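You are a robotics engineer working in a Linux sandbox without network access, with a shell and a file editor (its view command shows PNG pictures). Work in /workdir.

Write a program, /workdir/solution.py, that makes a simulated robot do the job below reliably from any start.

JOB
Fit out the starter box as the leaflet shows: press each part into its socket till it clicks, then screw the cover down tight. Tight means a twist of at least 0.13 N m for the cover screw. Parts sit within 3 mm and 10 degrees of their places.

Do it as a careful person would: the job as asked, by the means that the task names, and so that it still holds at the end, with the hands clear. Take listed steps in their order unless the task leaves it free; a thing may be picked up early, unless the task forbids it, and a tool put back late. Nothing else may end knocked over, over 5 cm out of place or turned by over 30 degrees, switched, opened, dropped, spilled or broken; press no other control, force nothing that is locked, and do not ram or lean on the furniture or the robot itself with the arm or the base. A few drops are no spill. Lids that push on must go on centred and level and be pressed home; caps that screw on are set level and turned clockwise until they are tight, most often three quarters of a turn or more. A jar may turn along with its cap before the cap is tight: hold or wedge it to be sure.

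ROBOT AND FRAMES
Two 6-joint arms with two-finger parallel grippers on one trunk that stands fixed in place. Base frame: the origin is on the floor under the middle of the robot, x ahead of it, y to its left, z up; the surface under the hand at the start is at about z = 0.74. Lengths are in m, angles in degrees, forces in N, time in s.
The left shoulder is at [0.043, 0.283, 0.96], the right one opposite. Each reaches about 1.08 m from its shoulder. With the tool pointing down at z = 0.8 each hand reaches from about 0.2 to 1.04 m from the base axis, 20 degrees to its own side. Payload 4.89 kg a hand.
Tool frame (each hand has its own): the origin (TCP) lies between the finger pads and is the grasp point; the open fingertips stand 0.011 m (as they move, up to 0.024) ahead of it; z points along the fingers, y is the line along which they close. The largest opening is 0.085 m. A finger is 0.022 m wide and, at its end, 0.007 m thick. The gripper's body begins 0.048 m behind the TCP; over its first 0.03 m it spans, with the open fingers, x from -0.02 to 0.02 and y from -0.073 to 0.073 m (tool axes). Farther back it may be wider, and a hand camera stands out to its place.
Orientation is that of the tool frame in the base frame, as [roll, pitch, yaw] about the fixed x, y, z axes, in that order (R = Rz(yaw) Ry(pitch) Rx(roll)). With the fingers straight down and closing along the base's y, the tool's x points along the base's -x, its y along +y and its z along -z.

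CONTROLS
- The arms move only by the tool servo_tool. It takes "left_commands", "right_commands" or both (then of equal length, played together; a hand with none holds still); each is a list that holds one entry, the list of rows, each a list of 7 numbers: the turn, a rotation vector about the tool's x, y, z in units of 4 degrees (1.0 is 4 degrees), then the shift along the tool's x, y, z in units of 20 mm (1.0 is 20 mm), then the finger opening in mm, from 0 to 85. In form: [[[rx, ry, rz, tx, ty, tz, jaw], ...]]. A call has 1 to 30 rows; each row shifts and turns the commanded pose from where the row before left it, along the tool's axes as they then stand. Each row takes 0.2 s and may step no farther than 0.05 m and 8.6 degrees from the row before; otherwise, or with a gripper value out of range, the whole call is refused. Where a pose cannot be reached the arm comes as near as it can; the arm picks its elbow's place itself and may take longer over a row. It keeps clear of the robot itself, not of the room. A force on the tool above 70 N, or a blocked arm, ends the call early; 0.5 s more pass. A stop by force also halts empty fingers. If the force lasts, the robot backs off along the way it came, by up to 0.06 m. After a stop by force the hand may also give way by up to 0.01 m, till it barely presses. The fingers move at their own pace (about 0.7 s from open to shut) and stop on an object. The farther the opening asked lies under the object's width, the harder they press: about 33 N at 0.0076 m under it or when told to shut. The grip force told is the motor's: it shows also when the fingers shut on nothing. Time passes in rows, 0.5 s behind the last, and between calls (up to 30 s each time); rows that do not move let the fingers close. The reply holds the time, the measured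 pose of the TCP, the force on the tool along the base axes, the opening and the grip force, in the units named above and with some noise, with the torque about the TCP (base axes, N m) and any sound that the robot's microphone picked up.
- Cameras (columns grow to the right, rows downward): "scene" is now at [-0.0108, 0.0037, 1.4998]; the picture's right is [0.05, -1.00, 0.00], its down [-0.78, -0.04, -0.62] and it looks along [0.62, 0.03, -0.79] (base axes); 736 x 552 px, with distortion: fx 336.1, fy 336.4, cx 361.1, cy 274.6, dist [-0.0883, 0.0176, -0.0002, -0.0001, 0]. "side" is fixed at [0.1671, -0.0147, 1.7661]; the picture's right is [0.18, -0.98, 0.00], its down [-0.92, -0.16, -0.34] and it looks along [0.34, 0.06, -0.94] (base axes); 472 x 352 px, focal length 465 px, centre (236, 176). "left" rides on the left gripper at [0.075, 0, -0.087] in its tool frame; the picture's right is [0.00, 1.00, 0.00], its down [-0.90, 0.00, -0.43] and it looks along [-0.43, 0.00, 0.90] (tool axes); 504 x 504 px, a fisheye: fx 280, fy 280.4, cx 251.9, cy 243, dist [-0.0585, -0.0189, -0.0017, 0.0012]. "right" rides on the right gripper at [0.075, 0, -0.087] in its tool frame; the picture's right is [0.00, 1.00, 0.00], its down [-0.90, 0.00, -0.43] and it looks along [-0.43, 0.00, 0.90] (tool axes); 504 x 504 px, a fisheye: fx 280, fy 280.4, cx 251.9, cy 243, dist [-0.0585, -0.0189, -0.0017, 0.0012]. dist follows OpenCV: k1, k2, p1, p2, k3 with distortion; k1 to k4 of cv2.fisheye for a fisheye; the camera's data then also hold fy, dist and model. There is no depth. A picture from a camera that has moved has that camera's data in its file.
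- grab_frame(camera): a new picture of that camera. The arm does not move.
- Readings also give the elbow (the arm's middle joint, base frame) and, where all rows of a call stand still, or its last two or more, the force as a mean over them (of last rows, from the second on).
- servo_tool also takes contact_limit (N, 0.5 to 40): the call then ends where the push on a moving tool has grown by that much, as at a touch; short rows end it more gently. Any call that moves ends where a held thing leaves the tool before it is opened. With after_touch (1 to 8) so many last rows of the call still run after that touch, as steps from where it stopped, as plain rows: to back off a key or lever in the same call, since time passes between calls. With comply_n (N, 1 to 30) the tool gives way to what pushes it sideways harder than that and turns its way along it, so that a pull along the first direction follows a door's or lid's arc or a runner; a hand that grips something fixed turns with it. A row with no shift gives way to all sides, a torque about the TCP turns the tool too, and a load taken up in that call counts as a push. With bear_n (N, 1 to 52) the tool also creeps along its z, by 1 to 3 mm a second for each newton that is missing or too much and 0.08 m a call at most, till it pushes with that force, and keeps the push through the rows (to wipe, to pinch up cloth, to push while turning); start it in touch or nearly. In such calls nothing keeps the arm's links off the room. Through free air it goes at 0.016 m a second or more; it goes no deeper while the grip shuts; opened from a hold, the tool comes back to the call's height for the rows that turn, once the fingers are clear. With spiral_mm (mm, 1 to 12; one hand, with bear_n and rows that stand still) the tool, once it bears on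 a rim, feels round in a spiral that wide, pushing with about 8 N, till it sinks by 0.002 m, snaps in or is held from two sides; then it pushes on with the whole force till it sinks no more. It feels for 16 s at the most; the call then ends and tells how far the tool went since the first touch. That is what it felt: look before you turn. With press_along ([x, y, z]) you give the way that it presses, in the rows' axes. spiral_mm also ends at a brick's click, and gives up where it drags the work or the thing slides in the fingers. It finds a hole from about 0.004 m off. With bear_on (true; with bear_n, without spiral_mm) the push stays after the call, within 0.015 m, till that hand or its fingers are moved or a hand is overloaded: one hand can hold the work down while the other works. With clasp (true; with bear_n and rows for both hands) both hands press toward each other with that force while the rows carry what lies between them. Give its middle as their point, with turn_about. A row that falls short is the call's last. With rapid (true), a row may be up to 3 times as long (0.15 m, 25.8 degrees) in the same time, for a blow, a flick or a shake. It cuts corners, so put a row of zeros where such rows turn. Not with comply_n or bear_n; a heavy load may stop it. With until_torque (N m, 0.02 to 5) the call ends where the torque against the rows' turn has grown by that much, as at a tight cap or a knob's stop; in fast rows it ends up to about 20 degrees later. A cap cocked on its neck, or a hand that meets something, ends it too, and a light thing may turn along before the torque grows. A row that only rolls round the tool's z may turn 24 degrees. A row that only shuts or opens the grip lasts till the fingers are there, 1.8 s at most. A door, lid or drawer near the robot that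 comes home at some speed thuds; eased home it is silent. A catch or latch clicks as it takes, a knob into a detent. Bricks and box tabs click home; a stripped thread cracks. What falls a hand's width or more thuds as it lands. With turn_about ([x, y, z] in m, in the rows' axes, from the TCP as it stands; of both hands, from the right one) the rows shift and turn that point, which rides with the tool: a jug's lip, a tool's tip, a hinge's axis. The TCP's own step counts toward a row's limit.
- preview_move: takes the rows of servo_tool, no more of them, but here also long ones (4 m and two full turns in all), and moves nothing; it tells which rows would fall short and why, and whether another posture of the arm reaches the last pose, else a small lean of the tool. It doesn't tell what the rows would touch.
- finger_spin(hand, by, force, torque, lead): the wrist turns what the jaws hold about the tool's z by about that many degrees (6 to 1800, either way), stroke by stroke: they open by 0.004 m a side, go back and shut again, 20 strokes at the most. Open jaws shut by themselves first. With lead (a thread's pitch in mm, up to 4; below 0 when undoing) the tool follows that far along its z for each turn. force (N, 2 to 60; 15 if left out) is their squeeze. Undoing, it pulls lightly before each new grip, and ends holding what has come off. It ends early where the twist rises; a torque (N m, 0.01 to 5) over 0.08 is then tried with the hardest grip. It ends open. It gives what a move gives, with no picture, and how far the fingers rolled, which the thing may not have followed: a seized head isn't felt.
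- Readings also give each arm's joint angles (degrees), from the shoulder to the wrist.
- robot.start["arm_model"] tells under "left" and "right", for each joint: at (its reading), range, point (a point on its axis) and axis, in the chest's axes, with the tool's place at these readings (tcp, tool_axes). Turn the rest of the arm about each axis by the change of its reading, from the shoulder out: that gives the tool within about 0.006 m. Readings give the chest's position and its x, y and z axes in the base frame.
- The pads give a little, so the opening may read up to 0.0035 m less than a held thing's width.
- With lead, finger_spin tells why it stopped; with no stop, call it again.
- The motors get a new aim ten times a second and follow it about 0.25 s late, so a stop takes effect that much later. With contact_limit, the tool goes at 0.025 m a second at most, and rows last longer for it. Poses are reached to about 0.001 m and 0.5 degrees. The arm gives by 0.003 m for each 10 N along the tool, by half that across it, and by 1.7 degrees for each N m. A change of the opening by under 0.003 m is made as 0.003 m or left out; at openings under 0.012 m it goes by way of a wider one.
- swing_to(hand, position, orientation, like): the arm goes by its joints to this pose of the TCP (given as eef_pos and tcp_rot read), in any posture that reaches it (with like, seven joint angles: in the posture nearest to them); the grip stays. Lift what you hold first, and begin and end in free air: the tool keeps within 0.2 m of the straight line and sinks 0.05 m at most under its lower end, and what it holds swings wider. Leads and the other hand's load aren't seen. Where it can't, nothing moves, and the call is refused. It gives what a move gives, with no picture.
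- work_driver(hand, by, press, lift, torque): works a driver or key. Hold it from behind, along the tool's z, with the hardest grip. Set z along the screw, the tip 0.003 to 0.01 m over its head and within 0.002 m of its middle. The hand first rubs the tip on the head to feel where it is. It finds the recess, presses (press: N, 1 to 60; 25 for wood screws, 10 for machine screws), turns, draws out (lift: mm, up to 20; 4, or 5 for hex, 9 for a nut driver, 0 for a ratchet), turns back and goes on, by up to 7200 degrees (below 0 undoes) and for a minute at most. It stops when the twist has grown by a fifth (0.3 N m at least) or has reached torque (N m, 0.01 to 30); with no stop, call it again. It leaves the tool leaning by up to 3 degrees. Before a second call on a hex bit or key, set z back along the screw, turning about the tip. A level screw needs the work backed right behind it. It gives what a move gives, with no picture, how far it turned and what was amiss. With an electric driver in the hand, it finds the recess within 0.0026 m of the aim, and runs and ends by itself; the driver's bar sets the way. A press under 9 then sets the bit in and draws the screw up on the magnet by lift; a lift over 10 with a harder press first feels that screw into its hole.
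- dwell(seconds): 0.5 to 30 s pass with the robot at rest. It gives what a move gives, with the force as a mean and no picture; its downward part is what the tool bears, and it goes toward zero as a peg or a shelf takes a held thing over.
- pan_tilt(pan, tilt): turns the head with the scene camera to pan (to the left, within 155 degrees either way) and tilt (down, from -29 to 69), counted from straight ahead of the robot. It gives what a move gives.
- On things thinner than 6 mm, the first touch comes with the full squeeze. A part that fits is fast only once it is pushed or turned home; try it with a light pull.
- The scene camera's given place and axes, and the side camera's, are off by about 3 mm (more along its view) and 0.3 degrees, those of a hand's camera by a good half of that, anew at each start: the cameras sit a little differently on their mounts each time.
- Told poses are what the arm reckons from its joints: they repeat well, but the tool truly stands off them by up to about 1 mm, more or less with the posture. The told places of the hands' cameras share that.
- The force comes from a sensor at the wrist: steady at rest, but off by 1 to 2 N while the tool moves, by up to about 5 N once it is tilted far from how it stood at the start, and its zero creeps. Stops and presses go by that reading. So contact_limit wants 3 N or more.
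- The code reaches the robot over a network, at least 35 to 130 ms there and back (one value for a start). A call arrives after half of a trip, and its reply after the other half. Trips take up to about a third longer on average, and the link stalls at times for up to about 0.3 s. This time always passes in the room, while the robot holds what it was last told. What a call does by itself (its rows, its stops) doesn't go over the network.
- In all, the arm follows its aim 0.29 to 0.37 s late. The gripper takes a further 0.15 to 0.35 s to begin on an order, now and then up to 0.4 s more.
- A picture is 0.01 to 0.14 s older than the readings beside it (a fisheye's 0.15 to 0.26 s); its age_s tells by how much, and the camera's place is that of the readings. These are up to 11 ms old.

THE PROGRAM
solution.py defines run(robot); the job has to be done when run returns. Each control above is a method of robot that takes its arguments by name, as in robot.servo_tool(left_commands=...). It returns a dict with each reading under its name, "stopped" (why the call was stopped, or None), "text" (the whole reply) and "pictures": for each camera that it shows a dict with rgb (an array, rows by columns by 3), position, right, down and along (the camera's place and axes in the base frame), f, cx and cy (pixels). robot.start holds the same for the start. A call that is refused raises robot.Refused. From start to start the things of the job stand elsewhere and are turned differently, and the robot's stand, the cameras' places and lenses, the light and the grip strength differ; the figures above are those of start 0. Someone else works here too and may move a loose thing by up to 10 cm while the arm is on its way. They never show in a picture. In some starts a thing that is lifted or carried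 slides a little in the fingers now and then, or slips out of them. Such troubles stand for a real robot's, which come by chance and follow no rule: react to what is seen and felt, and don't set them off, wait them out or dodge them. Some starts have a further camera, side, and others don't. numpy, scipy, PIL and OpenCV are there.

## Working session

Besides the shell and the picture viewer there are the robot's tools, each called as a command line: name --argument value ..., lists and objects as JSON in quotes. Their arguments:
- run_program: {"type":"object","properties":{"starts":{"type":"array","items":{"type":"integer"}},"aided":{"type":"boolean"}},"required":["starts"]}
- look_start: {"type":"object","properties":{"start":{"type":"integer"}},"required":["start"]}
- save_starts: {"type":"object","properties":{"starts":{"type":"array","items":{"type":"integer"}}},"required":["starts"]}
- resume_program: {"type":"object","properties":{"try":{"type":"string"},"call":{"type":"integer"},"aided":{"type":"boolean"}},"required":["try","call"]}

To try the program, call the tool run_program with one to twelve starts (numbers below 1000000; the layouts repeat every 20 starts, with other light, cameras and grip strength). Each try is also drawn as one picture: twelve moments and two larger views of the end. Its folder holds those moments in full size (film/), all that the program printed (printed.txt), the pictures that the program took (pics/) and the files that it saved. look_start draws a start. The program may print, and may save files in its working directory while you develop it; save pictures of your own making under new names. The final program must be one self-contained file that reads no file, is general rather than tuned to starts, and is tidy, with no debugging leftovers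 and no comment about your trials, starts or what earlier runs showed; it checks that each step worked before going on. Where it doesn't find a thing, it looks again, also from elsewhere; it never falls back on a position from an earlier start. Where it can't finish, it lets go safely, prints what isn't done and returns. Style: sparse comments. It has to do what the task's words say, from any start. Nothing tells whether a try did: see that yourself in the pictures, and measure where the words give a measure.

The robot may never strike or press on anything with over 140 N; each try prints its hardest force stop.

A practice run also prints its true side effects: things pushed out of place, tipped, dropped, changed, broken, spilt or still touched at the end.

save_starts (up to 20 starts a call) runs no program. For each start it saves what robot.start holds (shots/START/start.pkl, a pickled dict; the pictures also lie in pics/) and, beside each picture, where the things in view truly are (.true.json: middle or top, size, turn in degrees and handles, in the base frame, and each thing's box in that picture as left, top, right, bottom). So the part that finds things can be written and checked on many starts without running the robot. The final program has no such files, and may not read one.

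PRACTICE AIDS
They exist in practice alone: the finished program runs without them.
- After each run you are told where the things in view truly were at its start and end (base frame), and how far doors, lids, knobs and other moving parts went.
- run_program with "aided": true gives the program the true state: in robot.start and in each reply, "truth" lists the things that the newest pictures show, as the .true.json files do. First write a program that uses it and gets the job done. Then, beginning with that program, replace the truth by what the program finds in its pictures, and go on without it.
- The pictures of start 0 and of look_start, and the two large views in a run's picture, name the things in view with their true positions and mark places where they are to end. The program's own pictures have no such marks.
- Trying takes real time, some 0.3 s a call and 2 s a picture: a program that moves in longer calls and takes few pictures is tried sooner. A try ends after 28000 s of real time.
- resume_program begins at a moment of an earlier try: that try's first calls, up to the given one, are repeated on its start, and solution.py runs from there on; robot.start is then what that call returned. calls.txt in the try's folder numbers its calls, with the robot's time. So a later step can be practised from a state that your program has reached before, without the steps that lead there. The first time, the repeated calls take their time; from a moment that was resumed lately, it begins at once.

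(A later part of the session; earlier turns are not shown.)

```bash
cd /workdir && cat src/a_geom.py src/b_model.py src/e_hand.py
```

```text
"""Fit out the starter box: press the parts into their sockets, put the cover on, screw it down.

Lengths are in mm and poses are 4 x 4 matrices in the robot's base frame.
"""
from collections import namedtuple
from functools import cache

import cv2
import numpy as np
from scipy.linalg import block_diag, inv
from scipy.ndimage import gaussian_filter
from scipy.spatial.transform import Rotation

X, Y, Z = np.eye(3)
RNG = np.random.default_rng(1)


# ---------------------------------------------------------------- geometry

def unit(v):
    return v / (np.linalg.norm(v, axis=-1, keepdims=True) + 1e-12)


def turn(vector):
    """Rotation matrices for rotation vectors in degrees."""
    vector = np.asarray(vector, float)
    return Rotation.from_rotvec(vector.reshape(-1, 3), degrees=True).as_matrix().reshape(vector.shape + (3,))


def angle(a, b):
    return np.degrees(np.arccos(np.clip(((a[..., :3, :3] * b[..., :3, :3]).sum((-1, -2)) - 1) / 2, -1, 1)))


def pose(p=(0, 0, 0), R=np.eye(3)):
    p, R = np.asarray(p, float), np.asarray(R, float)
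    T = np.zeros(np.broadcast_shapes(p.shape[:-1], R.shape[:-2]) + (4, 4))
    T[..., :3, :3], T[..., :3, 3], T[..., 3, 3] = R, p, 1
    return T


def spin(vector):
    return pose(R=turn(vector))


def raised(T, height):
    return pose(height * Z) @ T


def nudged(T, step):
    """Shift by step[:3] and turn about the pose's own origin by step[3:], both in base axes."""
    return pose(T[..., :3, 3] + step[..., :3], turn(step[..., 3:]) @ T[..., :3, :3])


def place(T, points):
    return np.asarray(points, float) @ np.swapaxes(T[..., :3, :3], -1, -2) + T[..., None, :3, 3]


def grid(*axes):
    return np.stack(np.meshgrid(*axes, indexing='ij'), -1).reshape(-1, len(axes)).astype(float)


def mids(length, step):
    n = max(1, int(round(length / step)))
    return (np.arange(n) + 0.5) / n


class Solid:
    """A convex body spanned by stacked rings of corners."""

    def __init__(self, rings, colour):
        self.rings, self.colour = np.array(rings, float), colour
        self.corners = self.rings.reshape(-1, 3)
        r, after = self.rings, np.roll(self.rings, -1, 1)
        side = unit(np.cross(after[1:] - r[:-1], r[1:] - after[:-1]))
        cap = unit(np.cross(r[0, 1] - r[0, 0], r[0, 2] - r[0, 1]))
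        self.normals = np.vstack([side.reshape(-1, 3), -cap, cap])
        self.offsets = (self.corners @ self.normals.T).max(0)
        self.low, self.high = self.corners.min(0), self.corners.max(0)
        bands = np.concatenate([[side[0] * 0 - cap], side, [side[0] * 0 + cap]])
        self.edges = np.concatenate([np.stack(e, -2).reshape(-1, 4, 3) for e in (
            (r, after, bands[:-1], bands[1:]), (r[:-1], r[1:], side, np.roll(side, 1, 1)))])
        self.quads = list(np.stack([r[:-1], after[:-1], after[1:], r[1:]], -2).reshape(-1, 4, 3))
        for ring in (r[0, ::-1], r[-1]):
            fan = [np.array([ring.mean(0), a, b, ring.mean(0)]) for a, b in zip(ring, np.roll(ring, -1, 0))]
            self.quads += [ring] if len(ring) == 4 else fan

    def at(self, T):
        return Solid(place(T, self.rings), self.colour)

    def gap(self, points):
        return (points @ self.normals.T - self.offsets).max(-1)

    def hides(self, points, eye, grow):
        a, b = points @ self.normals.T - self.offsets - grow, self.normals @ eye - self.offsets - grow
        t = a / (a - b + 1e-12)
        return ~((a > 0) & (b > 0)).any(1) & (np.where(a > 0, t, 0).max(1) < np.where(b > 0, t, 1).min(1))

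    def skin(self, step):
        """Points all over the surface, and their outward normals scaled by area."""
        points, normals = [], []
        for a, b, c, d in self.quads:
            u, v = grid(mids(np.linalg.norm(b - a), step), mids(np.linalg.norm(c - b), step)).T[..., None]
            points.append(a + u * (b - a) + v * (d - a) + u * v * (a - b + c - d))
            normals.append(np.cross(b - a + v * (a - b + c - d), d - a + u * (a - b + c - d)) / len(u))
        return np.vstack(points), np.vstack(normals)

    def wire(self, step):
        """Points along the edges, each with its stretch of the edge and the normals of its two faces."""
        rows = []
        for a, b, n, m in self.edges:
            us = mids(np.linalg.norm(b - a), step)
            rows += [(a + u * (b - a), (b - a) / len(us), n, m) for u in us]
        return np.array(rows)


def slab(levels, colour=None, at=(0, 0)):
    """Rectangular solid from (z, length along x, length along y) levels."""
    signs = np.array([[1, -1], [1, 1], [-1, 1], [-1, -1]]) / 2
    return Solid([np.c_[signs * (sx, sy) + at, [z] * 4] for z, sx, sy in levels], colour)


def box(sx, sy, z0, z1, colour=None, at=(0, 0)):
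    return slab([(z0, sx, sy), (z1, sx, sy)], colour, at)


def cushion(sx, sy, sz, r, colour):
    """Box about the origin with its edges rounded to radius r."""
    a = np.radians(grid(np.arange(0, 360, 90), [0, 45, 90]).sum(1))
    corners = np.repeat([[1, 1], [-1, 1], [-1, -1], [1, -1]], 3, 0) * (sx / 2 - r, sy / 2 - r)
    return Solid([np.c_[corners + r * np.cos(b) * np.c_[np.cos(a), np.sin(a)], [np.sign(b) * (sz / 2 - r) + r * np.sin(b)] * 12]
                  for b in np.radians([-80, -45, -0.01, 0.01, 45, 80])], colour)


def lathe(levels, colour=None, at=(0, 0), n=24):
    """Round solid from (z, radius) levels."""
    a = np.arange(n) * 2 * np.pi / n
    return Solid([np.c_[r * np.cos(a) + at[0], r * np.sin(a) + at[1], [z] * n] for z, r in levels], colour)


def rod(r, z0, z1, colour=None, at=(0, 0), n=24):
    return lathe([(z0, r), (z1, r)], colour, at, n)


class Thing:
    """Solids that move together. Those with a colour are the ones looked for in pictures."""

    def __init__(self, name, solids, T=None):
        self.name, self.solids, self.T = name, solids, T
        self.marks = [s for s in solids if s.colour]
        self.corners = np.vstack([s.corners for s in solids])
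        self.low, self.high, self.size = self.corners.min(0), self.corners.max(0), np.linalg.norm(self.corners, axis=1).max()

    @cache
    def shell(self):
        return np.vstack([s.skin(max(3, self.size / 15))[0] for s in self.solids] + [s.corners for s in self.solids])

    @cache
    def wire(self, step):
        return np.concatenate([s.wire(step) for s in self.marks])

    @cache
    def patches(self):
        """Each colour with the points and normals of the outer surface that has it."""
        parts = {}
        for solid in (s for s in self.marks if s.colour != 'clear'):
            points, normals = solid.skin(max(4.5, np.linalg.norm(solid.high - solid.low) / 16))
            free = np.all([s.gap(points + unit(normals)) > 0 for s in self.solids], 0)
            parts.setdefault(solid.colour, []).append(np.c_[points, normals][free])
        return [(colour, *np.hsplit(np.vstack(rows), 2)) for colour, rows in parts.items()]


def inside(columns, low, high):
    x, y, z = columns
    return np.flatnonzero((z < high[2]) & (z > low[2]) & (x > low[0]) & (x < high[0]) & (y > low[1]) & (y < high[1]))


def gap(things, points, most=10):
    """How far each point is from the nearest thing (negative inside), up to most."""
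    flat = np.ascontiguousarray(points.reshape(-1, 3).T)
    out = np.full(flat.shape[1], float(most))
    low, high = flat.min(1, initial=1e9) - most, flat.max(1, initial=-1e9) + most
    for thing in things:
        R, p = thing.T[:3, :3], thing.T[:3, 3]
        if (p + thing.size > low).all() and (p - thing.size < high).all():
            local = R.T @ flat - (R.T @ p)[:, None]
            near = inside(local, thing.low - most, thing.high + most)
            local = local[:, near]
            for s in thing.solids if len(near) else ():
                k = inside(local, s.low - most, s.high + most)
                if len(k):
                    out[near[k]] = np.minimum(out[near[k]], (s.normals @ local[:, k] - s.offsets[:, None]).max(0))
    return out.reshape(points.shape[:-1])


def hidden(things, points, eye, grow=0.0):
    out = np.zeros(len(points), bool)
    for thing in things if len(points) else ():
        R, p = thing.T[:3, :3], thing.T[:3, 3]
        local, e = (points - p) @ R, (eye - p) @ R
        ray = e - local
        length = (ray * ray).sum(1)
        for s in thing.solids:
            to = (s.low + s.high) / 2 - local
            miss = to - ray * np.clip((to * ray).sum(1) / length, 0, 1)[:, None]
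            near = np.flatnonzero(~out & ((miss * miss).sum(1) < (np.linalg.norm(s.high - s.low) / 2 + 2) ** 2))
            if len(near):
                out[near] = s.hides(local[near], e, grow)
    return out


# ---------------------------------------------------------------- the kit
# The base's and the board's origin is the middle of the base, on the board's top.

TABLE, FLOOR, POST = -17, 12, 72
CLIPS = [(-44.6, 58.2), (-15.2, 58.2)]
CRADLES = [(25, -262), (25, -316)]
HOLDERS = [(-47, 147), (-47, -155)]
HOLES = [(0, 98), (0, -98)]


def socket(sx, sy, rim, colour, at):
    return [box(sx + 6.6, sy + 6.6, FLOOR, rim, colour, at), box(sx + 0.6, sy + 0.6, rim, rim + 0.05, 'pcb', at)]


def ring(r, colour, at):
    return [rod(r + 3.7, FLOOR, 22, colour, at, 32), rod(r + 0.4, 22, 22.05, 'pcb', at, 32)]


def base_solids():
    solids = [box(124, 214, 0, FLOOR, 'pcb'), box(138, 228, 0, FLOOR - 1)]
    for side in (-1, 1):
        solids += [box(3, 220, FLOOR, 22, 'white', (63.5 * side, 0)), box(130, 3, FLOOR, 22, 'white', (0, 108.5 * side))]
        for x, y in CLIPS:
            solids += [box(21, 9, FLOOR, 26, at=(x, y + 19.5 * side)), box(12, 3, FLOOR, 24, at=(x, y + 27.3 * side))]
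    for at in HOLES:
        solids += [rod(6.3, FLOOR, 56, None, at, 12), rod(6.3, 56, POST, 'brass', at)]
    for y, colour in ((10, 'red'), (-18, 'yellow'), (-46, 'green')):
        solids += socket(20, 14, 20, colour, (-34, y))
    solids += socket(30, 16, 21, 'grey', (-33, -77)) + socket(36, 18, 21, 'grey', (30, -74))
    return solids + [box(38.3, 28.6, FLOOR, 21, 'grey', (28, -38))] + ring(17, 'white', (30, 64)) + ring(20, 'grey', (30, 10))


def board_solids():
    solids = [box(240, 700, TABLE, 0, 'wood', (25, 0)), box(900, 1500, TABLE - 30, TABLE, at=(50, 0)), box(144, 234, 0, 6)]
    solids += [box(900, 50, TABLE, 900, at=(50, -725)), box(50, 1500, TABLE, 900, at=(465, 0))]
    solids += [rod(7.5, 0, 15, None, at, 12) for at in HOLDERS]
    return solids + [box(6, 20, 0, 9, at=(x + dx, y)) for dx in (-17, 17) for x, y in CRADLES]


def leaflet_solids():
    """The leaning sheet with its prop, and the strip of table that shows at its foot."""
    levels = [[(back, -210, z), (back, 210, z), (front, 210, z), (front, -210, z)] for z, front, back in ((0, -95, 96), (265, 50, 53))]
    return [Solid(levels, 'white'), box(30, 420, -1, 0, 'table', (-110, 0))]


def plug(sx, sy, height, colour):
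    return slab([(-height / 2, sx - 1.6, sy - 1.6), (0.8 - height / 2, sx, sy), (height / 2, sx, sy)], colour)


def badge(x, sx, sy, z, beside, contrast):
    """Points on the mark at a part's top end, points beside it, and the least contrast between them."""
    mark = grid(x + np.linspace(-sx, sx, 7) / 2, np.linspace(-sy, sy, 3) / 2, [z])
    return mark, (mark + np.c_[beside, [0] * len(beside)][:, None]).reshape(-1, 3) if beside else None, contrast


HALF_TURN = spin([0 * Z, 180 * Z])
FULL_TURN = spin(np.arange(0, 360, 15)[:, None] * Z)
FLIPS = spin([0 * X, 180 * X])


class Part(Thing):
    """A loose thing, drawn upright about the middle of its first solid, by which it is gripped.

    The body is what its pose is fitted by, the trim tells its ends and sides apart. seat is its place in the base's
    frame, twins are the turns that leave it alike, lean is how far the tool may lean when putting it there, and
    stand is where the board keeps it, if it has a place of its own.
    """

    def __init__(self, name, body, seat, twins, trim=(), mark=None, lean=2, stand=None):
        super().__init__(name, [*body, *trim])
        self.body, self.trim = Thing(name, body), Thing(name, trim) if trim else None
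        self.seat, self.twins, self.mark, self.lean, self.stand = seat, twins, mark, lean, stand
        self.grips = [body[0], *(s for s in trim if s.colour == body[0].colour)]
        self.half, self.round = body[0].high, len(body[0].rings[0]) > 12
        self.seated = self.pressed = False
        self.last, self.gripped, self.mishaps, self.decoys = None, 0, 0, []


def fuses():
    body = [rod(7, -13, 13, 'cream'), rod(7, 13, 25.5, 'brass'), rod(7, -25.5, -13, 'brass')]
    twins = (FULL_TURN[:, None] @ FLIPS).reshape(-1, 4, 4)
    return [Part('fuse', body, pose((*at, 23), turn(90 * X)), twins, lean=17) for at in CLIPS]


def plugs():
    def part(name, body, x, y, twins, trim=(), mark=None):
        return Part(name, [body], pose((x, y, FLOOR + body.high[2])), twins, trim, mark)

    def jumper(colour, y, contrast):
        return part(colour + ' jumper', plug(20, 14, 24, colour), -34, y, HALF_TURN,
                    mark=badge(0, 10, 1.5, 12, [(0, 4.3), (0, -4.3)], contrast))

    keyed = HALF_TURN[:1]
    switch = lathe([(-14, 19.2), (-13.2, 19.9), (2, 19.9), (10, 18.4), (14, 14.5)], 'white', n=48)
    nipple = rod(2.5, 20, 32, 'brass', n=8).at(pose((0, 0, -4), turn(-90 * Y)))
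    can = lathe([(-26, 16.2), (-25.2, 17), (24.6, 17), (26, 15.6)], 'black', n=24)
    return [jumper('green', -46, 0.2), jumper('yellow', -18, 0.1), jumper('red', 10, 0.2),
            part('breaker', plug(30, 16, 30, 'grey'), -33, -77, HALF_TURN, [rod(4, 17, 23, 'red', n=12)]),
            part('air switch', switch, 30, 10, keyed, [nipple], badge(0, 3, 3, 14, [(0, 9), (0, -9), (9, 0), (-9, 0)], 0.4)),
            part('capacitor', can, 30, 64, FULL_TURN, mark=badge(0, 16, 16, 26, [], 0.8)),
            part('relay', plug(28, 22, 36, 'orange'), 29.7, -38, keyed, [box(3.5, 4, -18, 18, 'orange', (-15.75, 0))],
                 badge(-8.5, 3, 8, 18, [(8.5, 0), (15, 0)], 0.3)),
            part('surge module', plug(36, 18, 42, 'blue'), 30, -74, HALF_TURN, mark=badge(0, 6, 7, 21, [(12, 0), (-12, 0)], 0.3))]


def cover():
    hood = [box(220, 130, -62, -10, 'clear'), box(227, 137, -72, -62, 'clear')]
    return Part('cover', [cushion(70, 18, 20, 2.5, 'zinc')], pose((0, 0, 86), turn(90 * Z)), HALF_TURN, hood, stand=(25, 245, 0))


def screws():
    knob, shaft = rod(10.7, -6, 6, 'black'), rod(2.3, -21, -6, 'white', n=8)
    return [Part('screw', [knob], pose((*hole, 90)), FULL_TURN, [shaft], stand=(*holder, 2)) for hole, holder in zip(HOLES, HOLDERS)]


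# ---------------------------------------------------------------- hands

DOWN = np.diag([-1.0, 1, -1])
LENS = np.array([75, 0, -87])
WIDE = 85


class Setback(Exception):
    """A step did not go as it was meant to."""


def tool(heading, tilt=0):
    """Fingers down with the camera looking towards the heading, then tilted about the closing line."""
    return turn(heading * Z) @ DOWN @ turn(tilt * Y)


def tip(width):
    """How far the fingertips stand ahead of the TCP."""
    return np.sqrt(55 ** 2 - (width / 2 - 6.6) ** 2) - 30.7


@cache
def gripper(width, spare=0):
    """The hand's solids, the fingers' first, when it is open by spare on each side of that width."""
    end, inner = tip(width), width / 2 + spare

    def finger(*levels):
        return Solid([[(x, inner, end - back), (x, inner + thick, end - back), (-x, inner + thick, end - back), (-x, inner, end - back)]
                      for back, x, thick in levels], None)

    pieces = [finger((6, 11, 7), (0, 11, 7)), finger((20, 11, 15), (6, 11, 13.5)), finger((48, 14, 31), (20, 11, 15))]
    return [piece.at(T) for piece in pieces for T in HALF_TURN] + [
        box(40, 2 * inner + 26, -48, end - 38), slab([(-95, 40, 128 + inner / 2), (-48, 40, 128 + inner / 2), (end - 48, 28, 2 * inner + 62)]),
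        rod(40, -240, -95, n=12), box(36, 36, -120, -85, at=(83, 0)), box(30, 44, -124, -87, at=(-42, 0))]


@cache
def feelers(width, spare, rough):
    """Points on the hand, and the margin that each should keep."""
    rows = []
    for k, solid in enumerate(gripper(width, spare)):
        step, margin = (3.5, 0) if k < 4 else (6, 1) if k < 7 else (12, 5) if k != 8 else (20, 8)
        points = solid.corners if rough else np.vstack([solid.corners, solid.skin(step)[0], solid.wire(step * 0.8)[:, 0]])
        rows.append(np.c_[points, [margin] * len(points)])
    rows = np.vstack(rows)
    return rows[:, :3], rows[:, 3]


class Hand:
    def __init__(self, robot, side):
        self.robot, self.side, self.sign = robot, side, 1 if side == 'right' else -1
        self.root = 1000 * (np.array(robot.start['arm_model'][side]['point'][0]) + robot.start['chest position'])
        self.home = pose((360, -440 * self.sign, self.root[2] + 90), DOWN)
        self.camera, self.jaw, self.held, self.hold, self.clicked = Camera(), WIDE, None, None, False
        self.read(robot.start)

    def read(self, reply):
        R = Rotation.from_euler('xyz', reply[self.side + '_tcp_rot'], degrees=True).as_matrix()
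        self.T = pose(1000 * np.array(reply[self.side + '_eef_pos']), R)
        self.width, self.stopped = 1000 * reply[self.side + '_gripper_width'], reply.get('stopped')
        heard = str(reply.get('heard') or '')
        if 'snap' in heard or 'pop' in heard:
            self.clicked = heard.rfind('snap') > heard.rfind('pop')
        if self.held:
            self.held.T = self.T @ inv(self.hold)

    def parked(self):
        return np.linalg.norm((self.T - self.home)[:3, 3]) < 20

    def wrist(self, p, z):
        """The wrist's middle, the normal of the arm's plane and the direction of the wrist's link."""
        middle = p - 242 * z
        x, y = np.moveaxis(middle - self.root, -1, 0)[:2]
        heading = np.arctan2(y, x) - self.sign * np.arcsin(127 / np.maximum(np.hypot(x, y), 127))
        across = np.stack([-np.sin(heading), np.cos(heading), 0 * heading], -1)
        return middle, across, unit(np.cross(z, across))

    def twist(self, T):
        link = self.wrist(T[..., :3, 3], T[..., :3, 2])[2]
        return np.arctan2((link * T[..., :3, 1]).sum(-1), -(link * T[..., :3, 0]).sum(-1))

    def ease(self, T):
        """Positive where the arm reaches the pose, up to 1 where it does so easily."""
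        middle, across, link = self.wrist(T[..., :3, 3], T[..., :3, 2])
        stretch = np.linalg.norm(middle - 100 * link - 127 * self.sign * across - self.root, axis=-1)
        folded = -self.sign * (T[..., :3, 2] * across).sum(-1)
        return np.min([(790 - stretch) / 50, (stretch - 190) / 50, (168 - np.degrees(abs(self.twist(T)))) / 25,
                       (-T[..., 2, 2] - 0.45) * 20, (0.8 - folded) * 15], 0).clip(None, 1)

    def room(self, T, things, width, spare=0, rough=False, most=6):
        """The least clearance of hand and wrist at these poses."""
        points, margin = feelers(width, spare, rough)
        middle, across, link = self.wrist(T[..., :3, 3], T[..., :3, 2])
        joints = np.stack([middle, middle - 100 * link, middle - 100 * link - 127 * self.sign * across], -2)
        return np.minimum((gap(things, place(T, points), most + 8) - margin).min(-1), gap(things, joints, most + 70).min(-1) - 70).clip(None, most)

    def path(self, a, b, step=45, degrees=8):
        """Poses from a to b that start and stop gently and never wind the wrist through its limit."""
        n, first, last = 1, self.twist(a), self.twist(b)
        while True:
            u = (1 - np.cos(np.linspace(0, np.pi, n + 1)))[:, None] / 2
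            p, z = a[:3, 3] + u * (b - a)[:3, 3], unit(a[:3, 2] + u * (b - a)[:3, 2])
            link, twist = self.wrist(p, z)[2], first + u * (last - first)
            x = -link * np.cos(twist) - np.cross(z, link) * np.sin(twist)
            poses = pose(p, np.stack([x, np.cross(z, x), z], -1))
            excess = max(np.linalg.norm(np.diff(p, axis=0), axis=1).max() / step, angle(poses[1:], poses[:-1]).max() / degrees)
            if excess <= 1:
                return list(poses[1:])
            n = max(n + 1, int(n * min(excess, 4)))

    def run(self, poses, **options):
        last = self.T
        for i in range(0, len(poses), 30):
            rows = []
            for T in poses[i:i + 30]:
                step, last = inv(last) @ T, T
                rows.append(np.r_[Rotation.from_matrix(step[:3, :3]).as_rotvec(degrees=True) / 4, step[:3, 3] / 20, self.jaw].tolist())
            self.read(self.robot.servo_tool(**{self.side + '_commands': [rows]}, **options))
            if self.held and (self.width < 0.65 * self.held.gripped or 'left the tool' in (self.stopped or '')):
                self.held.last, self.held.T, self.held = self.held.T, None, None
                raise Setback('it slipped out of the fingers')
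            if self.stopped:
                if not options:
                    raise Setback(self.stopped)
                break

    def go(self, *stops, exact=False):
        poses, last = [], self.T
        for T in stops:
            poses += self.path(last, T, *((30, 6) if self.held else ()))
            last = T
        self.run(poses + [last] * 2)
        for _ in range(3):
            off = np.linalg.norm((self.T - last)[:3, 3]) + angle(self.T, last)
            if off < (0.5 if exact else 4):
                return
            self.run(self.path(self.T, last) + [last] * 2)
        if off > 4:
            raise Setback('the arm fell short')

    def lower(self, T, limit=4):
        """Go gently to the pose or to a touch. Returns how far short of it the hand stopped."""
        start = self.T
        count = int(np.linalg.norm((T - start)[:3, 3]) / 2.5) + 1
        self.run([pose(start[:3, 3] + u * (T - start)[:3, 3], T[:3, :3]) for u in np.linspace(0, 1, count + 1)[1:]], contact_limit=limit)
        return (self.T - T)[2, 3]

    def bear(self, force, **options):
        """Push straight down with that force."""
        self.run([self.T] * 6, bear_n=force, press_along=(-self.T[2, :3]).tolist(), **options)

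    def set_jaw(self, opening):
        if opening != self.jaw:
            self.jaw = opening
            self.run([self.T])

    def picture(self):
        return self.robot.grab_frame(camera=self.side)['pictures'][self.side]

    def check_hold(self, picture):
        """See whether the held part has slid or swung in the fingers, and allow for a small slide."""
        part, shot, results = self.held, Shot(picture, self.camera), []
        expected, fingers = part.T, [Thing('fingers', gripper(part.gripped, 0.5)[:4], self.T)]
        pads = self.T @ pose((tip(part.gripped) - 6) * Z)
        for slide, swing in grid(np.arange(0, 28, 3), [0, -10, 10, -20, 20, -30, 30]):
            part.T = pads @ spin(swing * Y) @ inv(pads) @ raised(expected, -slide)
            share = refine(part, [shot], fingers, [0.3, 0.5, 1.5, 1, 3, 1], (3, 2, 2), axes=self.T[:3, :3])
            results.append((share * np.sqrt(filling(part, shot, fingers)[1]), part.T))
        quality, shifted = max(results, key=lambda r: r[0])
        part.T = shifted if quality > results[0][0] + 0.25 else expected
        self.hold = inv(part.T) @ self.T
        if angle(part.T, expected) > 7 or (expected - part.T)[2, 3] > 12:
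            raise Setback('it has shifted in the fingers')
```

```bash
cd /workdir && cat src/c_vision.py src/d_find.py src/f_plan.py
```

```text
# ---------------------------------------------------------------- pictures

# name: (colour in full light, deepest shade, gloss)
PAINTS = {
    'wood': ((240, 195, 128), 0.3, 10), 'table': ((132, 161, 126), 0.15, 6), 'pcb': ((56, 103, 65), 0.3, 21),
    'red': ((248, 64, 54), 0.22, 32), 'yellow': ((280, 222, 35), 0.2, 45), 'green': ((86, 181, 88), 0.2, 26),
    'orange': ((272, 144, 36), 0.22, 24), 'blue': ((64, 110, 190), 0.22, 22), 'brass': ((228, 172, 60), 0.3, 24),
    'cream': ((284, 260, 209), 0.6, 12), 'white': ((275, 259, 235), 0.35, 18), 'grey': ((118, 116, 112), 0.3, 18),
    'black': ((73, 70, 64), 0.3, 18), 'zinc': ((230, 228, 220), 0.4, 10)}
GROUNDS = {'wood': (200, 165, 110), 'table': (118, 146, 118)}


def paint_tables():
    """For each paint, how well each of 64 x 64 x 64 colours speaks for it."""
    density, n = {}, 200000
    for name, (colour, deepest, gloss) in PAINTS.items():
        shade = RNG.uniform(deepest, 1, (n, 1))
        bounce = np.exp((1 - shade) * RNG.random((n, 2)) @ [[0.17, 0, -0.28], [-0.14, 0, -0.1]])
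        rgb = (shade * colour * bounce + RNG.exponential(gloss, (n, 1)) * (1, 0.96, 0.88)) * RNG.normal(1, 0.02, (n, 3))
        counts = np.bincount(np.clip(rgb / 5, 0, 63).astype(int) @ (4096, 64, 1), minlength=64 ** 3)
        density[name] = gaussian_filter(counts.reshape(64, 64, 64) / n, 0.5).ravel()
    rival = {name: d * (1.5 if name in GROUNDS else 0.15) for name, d in density.items()}
    total = sum(rival.values()) + 1e-6
    return {name: np.float32(d / (d + total - rival[name])) for name, d in density.items()}


PAINT_TABLES = paint_tables()


class Camera:
    """What is learnt about a camera: its colour gains and how it really sits on its mount."""

    def __init__(self):
        self.gain, self.mount = np.ones(3, np.float32), np.eye(4)


class Shot:
    def __init__(self, picture, camera, fingers=None):
        """fingers: whether the hand's fingers are wide open, to mask them; None for no mask."""
        u, _, vt = np.linalg.svd(np.array([picture['right'], picture['down'], picture['along']], float).T)
        self.told, self.camera = pose(np.array(picture['position']) * 1000, u @ vt), camera
        self.focal = np.array([picture['f'], picture.get('fy', picture['f'])], np.float32)
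        self.centre = np.array([picture['cx'], picture['cy']], np.float32)
        self.dist, self.fisheye = [float(k) for k in picture.get('dist', [0] * 4)], picture.get('model') == 'fisheye'
        self.rgb = cv2.GaussianBlur(picture['rgb'].astype(np.float32), (0, 0), 0.6)
        self.clear = np.zeros(self.rgb.shape[:2], np.float32)
        self.clear[2:-2, 2:-2] = 1
        if fingers is not None:
            v, u = np.indices(self.clear.shape)
            x, y = abs(u - self.centre[0]) / self.focal[0], (v - self.centre[1]) / self.focal[1]
            between = (x < 0.3) & (y + 0.9 * x < 0.74) & (y < 0.55) & fingers
            self.clear *= (np.hypot(x, y) < 0.92) & ((y < 0.12) | between)
        self.maps = {}

    @property
    def T(self):
        return self.told @ self.camera.mount

    @property
    def eye(self):
        return self.T[:3, 3]

    def project(self, points):
        T, k = self.T.astype(points.dtype), self.dist
        q = (points - T[:3, 3]) @ T[:3, :3]
        r = np.sqrt(q[..., 0] ** 2 + q[..., 1] ** 2) + 1e-6
        a = np.minimum(np.arctan2(r, q[..., 2]), 1.2) if self.fisheye else np.minimum(r / np.maximum(q[..., 2], 1), 2)
        a2 = a * a
        a = a * (1 + a2 * (k[0] + a2 * (k[1] + (a2 * (k[2] + a2 * k[3]) if self.fisheye else 0))))
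        return q[..., :2] * (a / r)[..., None] * self.focal + self.centre

    def colours(self, uv):
        return lookup(self.rgb, uv) * self.camera.gain

    def paint(self, name, blur=0):
        """How likely each pixel shows that paint; 0 where the hand or the lens's rim is."""
        if len(self.maps) > 10:
            self.maps.clear()
        if (name, blur) not in self.maps:
            if blur:
                image = cv2.GaussianBlur(self.paint(name), (0, 0), blur)
            else:
                cells = np.minimum(self.rgb * self.camera.gain / 5, 63).astype(np.int32)
                image = PAINT_TABLES[name][cells[..., 0] * 4096 + cells[..., 1] * 64 + cells[..., 2]] * self.clear
            self.maps[name, blur] = image
        return self.maps[name, blur]

    def ridges(self, blur):
        if blur not in self.maps:
            slope = np.sqrt(sum((cv2.Sobel(self.rgb * self.camera.gain, -1, dx, 1 - dx) ** 2).sum(2) for dx in (0, 1))) / 8
            self.maps[blur] = cv2.GaussianBlur(slope / (slope + 14) * self.clear, (0, 0), blur)
        return self.maps[blur]

    def sees(self, points, things, grow=0.0):
        seen = lookup(self.clear, self.project(points)) > 0.99
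        lifted = points[seen] + unit(self.eye - points[seen]) * 0.3
        seen[seen] = ~hidden(things, lifted, self.eye, grow)
        return seen


def lookup(image, uv):
    flat = np.asarray(uv, np.float32).reshape(-1, 2)
    padded = np.zeros((len(flat) // 256 + 1, 256, 2), np.float32)
    padded.reshape(-1, 2)[:len(flat)] = flat
    values = cv2.remap(image, padded, None, cv2.INTER_LINEAR)
    return values.reshape((-1,) + image.shape[2:])[:len(flat)].reshape(uv.shape[:-1] + image.shape[2:])


def balance(shots, points, things, paint):
    """Set the camera's gains so that these points of a known surface get its colour."""
    seen = np.vstack([lookup(s.rgb, s.project(points[s.sees(points, things)])) for s in shots])
    if len(seen) > 20:
        shots[0].camera.gain = np.float32(GROUNDS[paint] / np.median(seen, 0))
        for shot in shots:
            shot.maps.clear()


def coverage(thing, shots, poses, blur):
    """For each pose, how well the thing's colours fill its outline, from about -1 to 1."""
    score, area = np.zeros(len(poses)), 0
    for colour, points, normals in thing.patches():
        points = place(poses, points).astype(np.float32)
        for shot in shots:
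            towards = np.einsum('nij,ni->nj', poses[:, :3, :3], unit(shot.eye - poses[:, :3, 3]))
            values = lookup(2 * shot.paint(colour, blur) - shot.clear, shot.project(points))
            score += (np.maximum(towards @ normals.T, 0) * values).sum(1)
            area += np.linalg.norm(normals, axis=1).sum() / 4
    return score / area


def outlining(thing, shots, poses, blur):
    """For each pose, how much contrast there is along the thing's outline."""
    wire, score = thing.wire(max(5, thing.size / 12)), 0
    for shot in shots:
        towards = np.einsum('nij,ni->nj', poses[:, :3, :3], unit(shot.eye - poses[:, :3, 3]))
        i, k = np.nonzero((towards @ wire[:, 2].T) * (towards @ wire[:, 3].T) < 0)
        points = np.einsum('nij,nj->ni', poses[i, :3, :3], wire[k, 0]) + poses[i, :3, 3]
        values, lengths = lookup(shot.ridges(blur), shot.project(points.astype(np.float32))), np.linalg.norm(wire[k, 1], axis=1)
        score += np.bincount(i, values * lengths, len(poses)) / (np.bincount(i, lengths, len(poses)) + 1e-6)
    return score / len(shots)


def climb(thing, shots, others, poses, spread, keep, rounds, blur=2):
    """Improve the best of these poses by random steps of that spread. Best first."""
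    def merit(poses, blur):
        sunk = -gap(others, place(poses, thing.solids[0].corners[::1 + len(thing.solids[0].corners) // 24]), 0).min(1)
        return coverage(thing, shots, poses, blur) + 2 * outlining(thing, shots, poses, blur) - 0.04 * np.maximum(sunk - 2, 0)

    poses = poses[np.argsort(-np.concatenate([merit(poses[i:i + 600], blur) for i in range(0, len(poses), 600)]))[:keep]]
    for scale in np.geomspace(1, 0.15, rounds):
        steps = RNG.normal(size=(len(poses), 20, 6)) * spread * scale * (RNG.random((len(poses), 20, 6)) < 0.6)
        steps[:, 0] = 0
        tries = nudged(poses[:, None], steps)
        scores = merit(tries.reshape(-1, 4, 4), blur if scale > 0.5 else blur / 2).reshape(len(poses), -1)
        poses = tries[np.arange(len(poses)), scores.argmax(1)]
    return poses[np.argsort(-scores.max(1))]


def visible_edges(thing, shot, others):
    wire = thing.wire(max(2, thing.size / 40))
    points, (along, a, b) = place(thing.T, wire[:, 0]), np.moveaxis(wire[:, 1:] @ thing.T[:3, :3].T, 1, 0)
    towards = unit(shot.eye - points)
    fa, fb = (a * towards).sum(1), (b * towards).sum(1)
    keep = (fa * fb < 0) | ((np.minimum(fa, fb) > 0.2) & ((a * b).sum(1) < 0.5))
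    keep[keep] = shot.sees(points[keep] + unit(a + b)[keep] * 0.2, [thing]) & shot.sees(points[keep], others, -1)
    return points[keep], unit(along[keep])


def edge_offsets(shot, points, along, reach):
    """How many pixels off the nearest strong edge is, how strong, and how it moves with the point."""
    uv = shot.project(points)
    tangent = unit(shot.project(points + along * 0.1) - uv)
    normal = tangent[:, ::-1] * (1, -1)
    steps = np.arange(-reach - 1.5, reach + 1.6, 0.5)
    line = uv[:, None] + steps[:, None] * normal[:, None]
    profile = sum(shot.colours(line + k * tangent[:, None]) for k in (-1.2, 0, 1.2)) / 3
    slope = np.linalg.norm(profile[:, 4:] - profile[:, :-4], axis=2) / 2
    before, here, after = slope[:, :-2], slope[:, 1:-1], slope[:, 2:]
    steps = steps[3:-3]
    merit = np.sqrt(here) * ((here >= before) & (here > after)) * np.exp(-(steps / reach) ** 2)
    at = np.arange(len(points)), merit.argmax(1)
    fine = 0.25 * (after - before)[at] / np.maximum((2 * here - before - after)[at], 1e-6)
    strength = np.clip((here[at] - 3) / 10, 0, 1) * (merit[at] > 0)
    moves = np.stack([((shot.project(points + 0.1 * e) - uv) * normal).sum(1) * 10 for e in np.eye(3)], 1)
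    return steps[at[1]] + np.clip(fine, -0.25, 0.25), strength, moves


def refine(thing, shots, others, spread, reaches=(4, 3, 2, 2), mount=False, axes=np.eye(3)):
    """Move the thing, and with mount the camera's mount, till its edges lie on those in the shots.

    spread is how far the pose may be off along and about the axes. Returns the share of edges that match.
    """
    sigma = block_diag(axes, axes, np.eye(6)) * np.r_[spread, np.array([3, 3, 3, 0.3, 0.3, 0.3]) * mount]
    total, share = np.zeros(12), 0
    for reach in reaches:
        rows = []
        for shot in shots:
            points, along = visible_edges(thing, shot, others)
            if len(points):
                offset, strength, moves = edge_offsets(shot, points, along, reach)
                R = shot.T[:3, :3]
                rows.append(np.c_[offset, strength, moves, np.radians(np.cross(points - thing.T[:3, 3], moves)),
                                  -moves @ R, -np.radians(np.cross(points - shot.eye, moves)) @ R])
        if sum(len(r) for r in rows) < 12:
            return 0
        rows = np.vstack(rows)
        offset, strength, J = rows[:, 0], rows[:, 1], rows[:, 2:] @ sigma
        step = np.zeros(12)
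        for _ in range(5):
            weight = strength / (1 + ((offset - J @ step) / (0.25 * reach)) ** 2)
            step = np.linalg.solve(J.T * weight @ J + np.eye(12), J.T * weight @ offset - total)
        total += step
        share = np.mean(np.sqrt(strength) * np.exp(-((offset - J @ step) / 0.8) ** 2))
        thing.T = nudged(thing.T, (sigma @ step)[:6])
        if mount:
            shots[0].camera.mount = shots[0].camera.mount @ nudged(np.eye(4), (sigma @ step)[6:])
    return share


def calibrate(thing, shots):
    """Fit a level thing and the camera's mount together, from many starts. Returns the share of edges that match."""
    camera, start, results = shots[0].camera, thing.T, []
    for _ in range(40):
        camera.mount = nudged(np.eye(4), RNG.normal(size=6) * [2, 2, 2.5, 0.2, 0.2, 0.2])
        thing.T = nudged(start, RNG.normal(size=6) * [1.2, 1.2, 1.2, 0, 0, 0.2])
        share = refine(thing, shots, [], [5, 5, 3, 0, 0, 2], (6, 5, 4, 3, 2, 2, 2), mount=True)
        results.append((share, thing.T, camera.mount))
        share, start, mount = max(results, key=lambda r: r[0])
    thing.T, camera.mount = start, mount
    return share


def filling(thing, shot, others):
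    """How much of the thing shows in the shot, and how much of that has its colour."""
    shown = right = whole = 0
    for colour, points, normals in thing.patches():
        points = place(thing.T, points)
        weight = (normals @ thing.T[:3, :3].T * unit(shot.eye - points)).sum(1)
        points, weight = points[weight > 0], weight[weight > 0]
        seen = weight * (shot.sees(points, [thing]) & shot.sees(points, others, -1))
        whole, shown = whole + weight.sum(), shown + seen.sum()
        right += seen @ lookup(shot.paint(colour), shot.project(points))
    return shown / whole, right / max(shown, 1e-6)


# ---------------------------------------------------------------- finding things

FOUND = 0.26
FLAT = np.array([1, 1, 0, 0, 0, 1])
ANY_TURN = Rotation.random(500, random_state=1).as_matrix()
RESTING = (turn(np.arange(0, 180, 15)[:, None, None] * Z) @ turn([0 * X, 90 * X, 90 * Y])).reshape(-1, 3, 3)


def match(thing, shots, others):
    """How much of what shows of the thing has its colour; None if too little shows."""
    shown, right = np.array([filling(thing, s, others) for s in shots]).T
    return shown @ right / shown.sum() if shown.sum() > 0.5 else None


def levelling(part, R):
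    """The least turn (a vector, degrees) that lets the part rest on a flat top."""
    ups = [R[:, 2], unit(Z - R[2, 2] * R[:, 2])] if part.round else list(R.T)
    up = max(ups, key=lambda u: abs(u[2]))
    return unit(np.cross(up * np.sign(up[2]), Z)) * np.degrees(np.arccos(min(1, abs(up[2]))))


def plausible(part, T, others):
    """Up to 1 for a pose in which the part rests on something, sinks into nothing and isn't its twin."""
    if gap([t for t in others if t.name == part.name], T[None, :3, 3])[0] < 0:
        return 0
    clearance, propped = gap(others, place(T, part.body.shell())).min(), part.body.low[2] - part.low[2]
    level = np.linalg.norm(levelling(part, T[:3, :3])) < 5
    return np.exp(-max(0, clearance - propped - 2, -clearance - 2) / 8) * (1 if level else 0.9)


def fit(part, shots, others, near, *guesses):
    """Fit the part's whole pose near a point, trying the guessed poses too. Returns how well it fits, from 0 to 1."""
    body = part.body
    shots = sorted((s for s in shots if s.sees(near[None], others, -3)[0]), key=lambda s: np.linalg.norm(s.eye - near))[:6]
    if len(shots) < 2:
        return 0
    level = climb(body, shots, others, pose(near, RESTING), np.array([6, 6, 6, 0, 0, 0]), 3, 5)
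    level = [climb(body, shots, others, pose(level[0, :3, 3], RESTING[k::3]), np.array([3, 3, 3, 0, 0, 10]), 2, 9)[0] for k in range(3)]
    free = climb(body, shots, others, pose(level[0][:3, 3] + RNG.normal(0, 3, (len(ANY_TURN), 3)), ANY_TURN), np.array([4, 4, 4, 14, 14, 14]), 10, 14)
    results = []
    for T in (*guesses, *level, *free):
        corners = place(T, body.solids[0].corners)
        if len(results) < 8 and all(gap([Thing('', body.solids, U)], corners).max() > 1.5 for _, U in results):
            body.T = T
            share = refine(body, shots, others, [3, 3, 3, 6, 6, 6])
            results.append((share * np.sqrt(match(body, shots, others) or 0) * plausible(part, body.T, others), body.T))
    filled = coverage(body, shots, np.array([T for _, T in results]), 1)
    quality, part.T = results[np.argmax([q for q, _ in results] + 1.0 * filled)]
    return quality


def spots(part, shots, others, area):
    """Places in the area (x, y, z axes of a grid) where all shots show the part's colour, likeliest first."""
    points = grid(*area).astype(np.float32)
    votes = seen = 0
    for shot in shots:
        uv = shot.project(points)
        votes, seen = votes + lookup(shot.paint(part.solids[0].colour, 2.5), uv), seen + lookup(shot.clear, uv)
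    score, room = (votes / np.maximum(seen, 2)) ** 2, part.half.min() - 3
    score[score > 0.05] *= gap(others, points[score > 0.05], room + 1) > room
    score = score.reshape([len(a) for a in area])
    score = (score - 0.7 * gaussian_filter(score.max(2), 5)[..., None]).ravel()
    keep = np.flatnonzero(score > 0.08)
    found = []
    while len(keep) and len(found) < 16:
        found.append(points[keep[score[keep].argmax()]].astype(float))
        keep = keep[np.linalg.norm(points[keep] - found[-1], axis=1) > 30]
    return found


def search(part, shots, others, area):
    best = 0, None
    for near in spots(part, shots, others, area):
        quality = fit(part, shots, others, near)
        if quality > best[0] and all(np.linalg.norm(part.T[:3, 3] - decoy) > 15 for decoy in part.decoys):
            best = quality, part.T
        if best[0] > 0.5:
            break
    part.T = best[1]
    return best[0]


def scan(thing, shots, reach, step, spread=FLAT, rises=(0,)):
    """Find a big thing that stands within reach (x, y, yaw) of its present pose. Returns the share of edges that match."""
    xs, ys, yaws = (np.linspace(-r, r, 1 + int(2 * r / s)) for r, s in zip(reach, (step, step, 6)))
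    poses = nudged(thing.T, grid(xs, ys, rises, [0], [0], yaws))
    poses = climb(thing, shots, [], poses, spread * [step, step, step / 2, 3, 3, 4], 24, 12, 5)
    results = []
    for thing.T in climb(thing, shots, [], poses, spread * [4, 4, 2, 1, 1, 1], 8, 8):
        results.append((refine(thing, shots, [], spread * [3, 3, 2, 1, 1, 1], (6, 4, 3, 2)), thing.T))
    share, thing.T = max(results, key=lambda r: r[0])
    return share


def fit_cover(cover, shots, others):
    """Fit the cover by its handle, near its present pose. Returns how well handle and hood fit, from 0 to 1."""
    handle, results = cover.body, []
    for handle.T in cover.T @ pose(grid([-5, 0, 5], [-4, 0, 4], [-4, 0, 5, 10])):
        share = refine(handle, shots, others, [3, 3, 3, 1, 1, 2], (5, 4, 3, 2, 2))
        results.append((share * (match(handle, shots, others) or 0), handle.T))
    quality, cover.T = max(results, key=lambda r: r[0])
    return np.sqrt(quality * refine(cover, shots, others, [0.1, 0.1, 0.1, 2, 2, 0.5], (4, 3, 2)))


def search_cover(cover, shots, others, start):
    """Look for the cover round a pose on the board: first standing level on table, board or base, then askew."""
    for spread in (FLAT, np.ones(6)):
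        cover.T = start
        scan(cover, shots, (104, 104, 90), 8, spread, (TABLE, 0, 14, 28))
        quality = fit_cover(cover, shots, others)
        if quality > FOUND:
            break
    return quality


def evidence(part, T, shots, others):
    """How much the shots speak for the part's top mark and trim being where pose T has them; 0 if out of sight."""
    total = -2.0 if part.trim and gap(others, place(T, part.trim.corners)).min() < -4 else 0.0
    for shot in shots:
        if part.trim:
            part.trim.T = part.body.T = T
            shown, right = filling(part.trim, shot, others + [part.body])
            total += shown * (2 * right + 3 * outlining(part.trim, [shot], T[None], 0.7)[0] - 1.55)
        if part.mark:
            mark, beside, least = part.mark
            facing = unit(shot.eye - T[:3, 3]) @ T[:3, 2]
            if facing > 0.3 and shot.sees(place(T, mark), others, -1).mean() > 0.9:
                here = shot.colours(shot.project(place(T, mark))).mean(0)
                if beside is None:
                    contrast = np.log(here / PAINTS['black'][0] / (0.45 + 0.55 * max(T[2, 2], 0))).mean() * 1.7
                else:
                    there = np.median(shot.colours(shot.project(place(T, beside))), 0)
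                    contrast = np.linalg.norm(np.log((here + 20) / (there + 20)))
                total += 2 * facing ** 2 * min(contrast / least - 1, 1.5)
    return total


def orient(part, shots, others):
    """Of the poses that the body leaves open, take the one that the marks show."""
    if part.mark or part.trim:
        turns = spin(np.arange(0, 360, 5)[:, None] * Z) if part.round and len(part.twins) == 1 else HALF_TURN
        ends = spin(np.arange(0, 360, 90)[:, None] * Y) if part.half[0] == part.half[2] else FLIPS
        poses = (part.T @ ends[:, None] @ turns).reshape(-1, 4, 4)
        part.T = max(poses, key=lambda T: evidence(part, T, shots, others))


def settle(part, shots, others):
    """Make the pose exact, and level if the shots allow it. Returns the share of edges that match."""
    share = refine(part, shots, others, [2, 2, 2, 4, 4, 4])
    free, levels = part.T, levelling(part, part.T[:3, :3])
    if np.linalg.norm(levels) < 8:
        part.T = nudged(free, np.r_[0, 0, 0, levels])
        level_share = refine(part, shots, others, [2, 2, 2, 0, 0, 4])
        if level_share > 0.92 * share or np.linalg.norm(levels) < max(2.5, 60 / part.body.size):
            return level_share
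        part.T = free
    return share


def heaps(shots, known, area, top):
    """Whatever else hides the table, such as a towel, as upright prisms over the area (x, y, z axes of a grid)."""
    points, bare, seen = grid(*area), 0, 0
    for shot in shots:
        uv, sees = shot.project(points), shot.sees(points, known)
        bare, seen = bare + sees * lookup(shot.paint('table', 1) + shot.paint('wood', 1), uv), seen + sees
    covered = np.uint8((seen >= 2) & (bare < 0.25 * seen) & (gap(known, points, 6) > 5)).reshape(len(area[0]), -1)
    covered = cv2.morphologyEx(cv2.morphologyEx(covered, cv2.MORPH_CLOSE, np.ones((3, 3))), cv2.MORPH_OPEN, np.ones((5, 5)))
    found = []
    for contour in cv2.findContours(covered, cv2.RETR_EXTERNAL, cv2.CHAIN_APPROX_SIMPLE)[0]:
        if cv2.contourArea(contour) > 120:
            j, i = cv2.approxPolyDP(cv2.convexHull(contour, clockwise=True), 0.7, True)[:, 0].T
            outline = np.c_[area[0][i], area[1][j]]
            rings = [np.c_[outline - outline.mean(0), [z] * len(i)] for z in (0, top)]
            found.append(Thing('cloth', [Solid(rings, None)], pose((*outline.mean(0), area[2][0] - 8))))
    return found


# ---------------------------------------------------------------- planning a grip

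# hold: the tool's pose in the part's frame. goal: the part's pose when it is put down.
Move = namedtuple('Move', 'hold width goal merit')
FINGERTIPS = grid(np.arange(-15, 16, 3), [0], np.arange(-24, 24.1, 1.5))
LEAST_ROOM = 0.8


def pinches(part):
    """For each way to pinch the part from above: the tool's pose in its frame, the width and the smaller patch that is touched."""
    up, closings = part.T[2, :3], [Z, -Z, X, -X, Y, -Y]
    if part.round:
        closings[2:] = FULL_TURN[:, :3, :3] @ (unit(np.cross(Z, up)) if abs(up[2]) < 0.99 else Y)
    corners = np.vstack([s.corners for s in part.grips])
    skin, normals = map(np.vstack, zip(*(s.skin(1.5) for s in part.grips)))
    for y in closings:
        low, high = (corners @ y).min(), (corners @ y).max()
        if abs(y @ up) < 0.6 and high - low < 56:
            z, touched = X if y[2] else -Z, min(skin @ y > high - 0.45, skin @ y < low + 0.45, key=np.sum)
            for R in turn(np.arange(0, 360, 7.5)[:, None] * y) @ np.c_[np.cross(y, z), y, z]:
                if R[:, 2] @ up < -0.45:
                    yield pose((low + high) / 2 * y, R), round(high - low), skin[touched], np.linalg.norm(normals[touched], axis=1)


def lift_line(pick):
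    """The way out of a grip: as nearly straight up as the closing line allows."""
    return unit(Z - pick[2, 1] * pick[:3, 1])


def rough_moves(hand, part, others, goals):
    """Moves that pass a rough check, each with its merit but for the room, and the most room that it may have."""
    for pinch, width, patch, area in pinches(part):
        places, merits = goals(pinch[:3, :3])
        if not len(places):
            continue
        offset = (patch @ pinch[:3, :3])[None] - FINGERTIPS[:, None]
        size = np.sqrt(((abs(offset[..., 0]) < 10) & (offset[..., 2] < -2.5) & (offset[..., 2] > -36)) @ area)
        holds = pinch @ pose(FINGERTIPS - tip(width) * Z)
        picks = part.T @ holds
        ease = hand.ease(picks)
        keep = np.flatnonzero((size > 6) & (ease > 0))
        keep = keep[hand.room(picks[keep], [part], width, 2.5, True) > 1]
        room = hand.room(picks[keep], others, width, 2.5, True)
        keep, room = keep[room > LEAST_ROOM], room[room > LEAST_ROOM]
        easy = np.minimum(ease[keep], hand.ease(places[:, None] @ holds[keep]))
        k, j = np.nonzero(easy > 0)
        i = keep[j]
        puts = places[k] @ holds[i]
        variety = RNG.normal(0, 0.1 + 0.4 * part.mishaps, len(places))
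        merit = (merits[k] + variety[k] + easy[k, j] + 0.25 * np.minimum(size[i], 18)
                 - 0.04 * abs(FINGERTIPS[i, 0]) - 1.5 * (picks[i, 2, 2] + puts[:, 2, 2]) - 3 * abs(picks[i, 2, 1]))
        room = np.minimum(room[j], hand.room(puts, others, width, 2, True, 4))
        for n in np.flatnonzero(room > LEAST_ROOM):
            yield Move(holds[i[n]], width, places[k[n]], merit[n]), room[n]


def plan(hand, part, others, goals):
    """The best move, or None. goals(R) gives places for the part, and their merits, if the tool's axes in its frame are R."""
    best = None
    for move, bound in sorted(rough_moves(hand, part, others, goals), key=lambda o: -o[0].merit - o[1])[:3000]:
        least = max(LEAST_ROOM, best.merit - move.merit + 0.05 if best else 0)
        if bound <= least:
            break
        room = pick_room(hand, part, others, part.T @ move.hold, move.width, 2.5)
        if room > least:
            room = min(room, hand.room(move.goal @ move.hold, others, move.width, 2, most=4))
        if room > least:
            best = move._replace(merit=move.merit + room)
    return best


def pick_room(hand, part, others, pick, width, spare):
    poses = pose(np.array([[0], [8], [20]]) * lift_line(pick)) @ pick
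    if hand.room(pick, [part], width, spare) < 1:
        return 0
    return hand.room(poses, others, width, spare).min()


def widest(room):
    """How far to open each finger, given the room that an opening leaves."""
    least = room(2.5)
    return max(spare for spare in (2.5, 4, 6, 8) if room(spare) >= min(least, 0.6 * spare) - 0.3)
```

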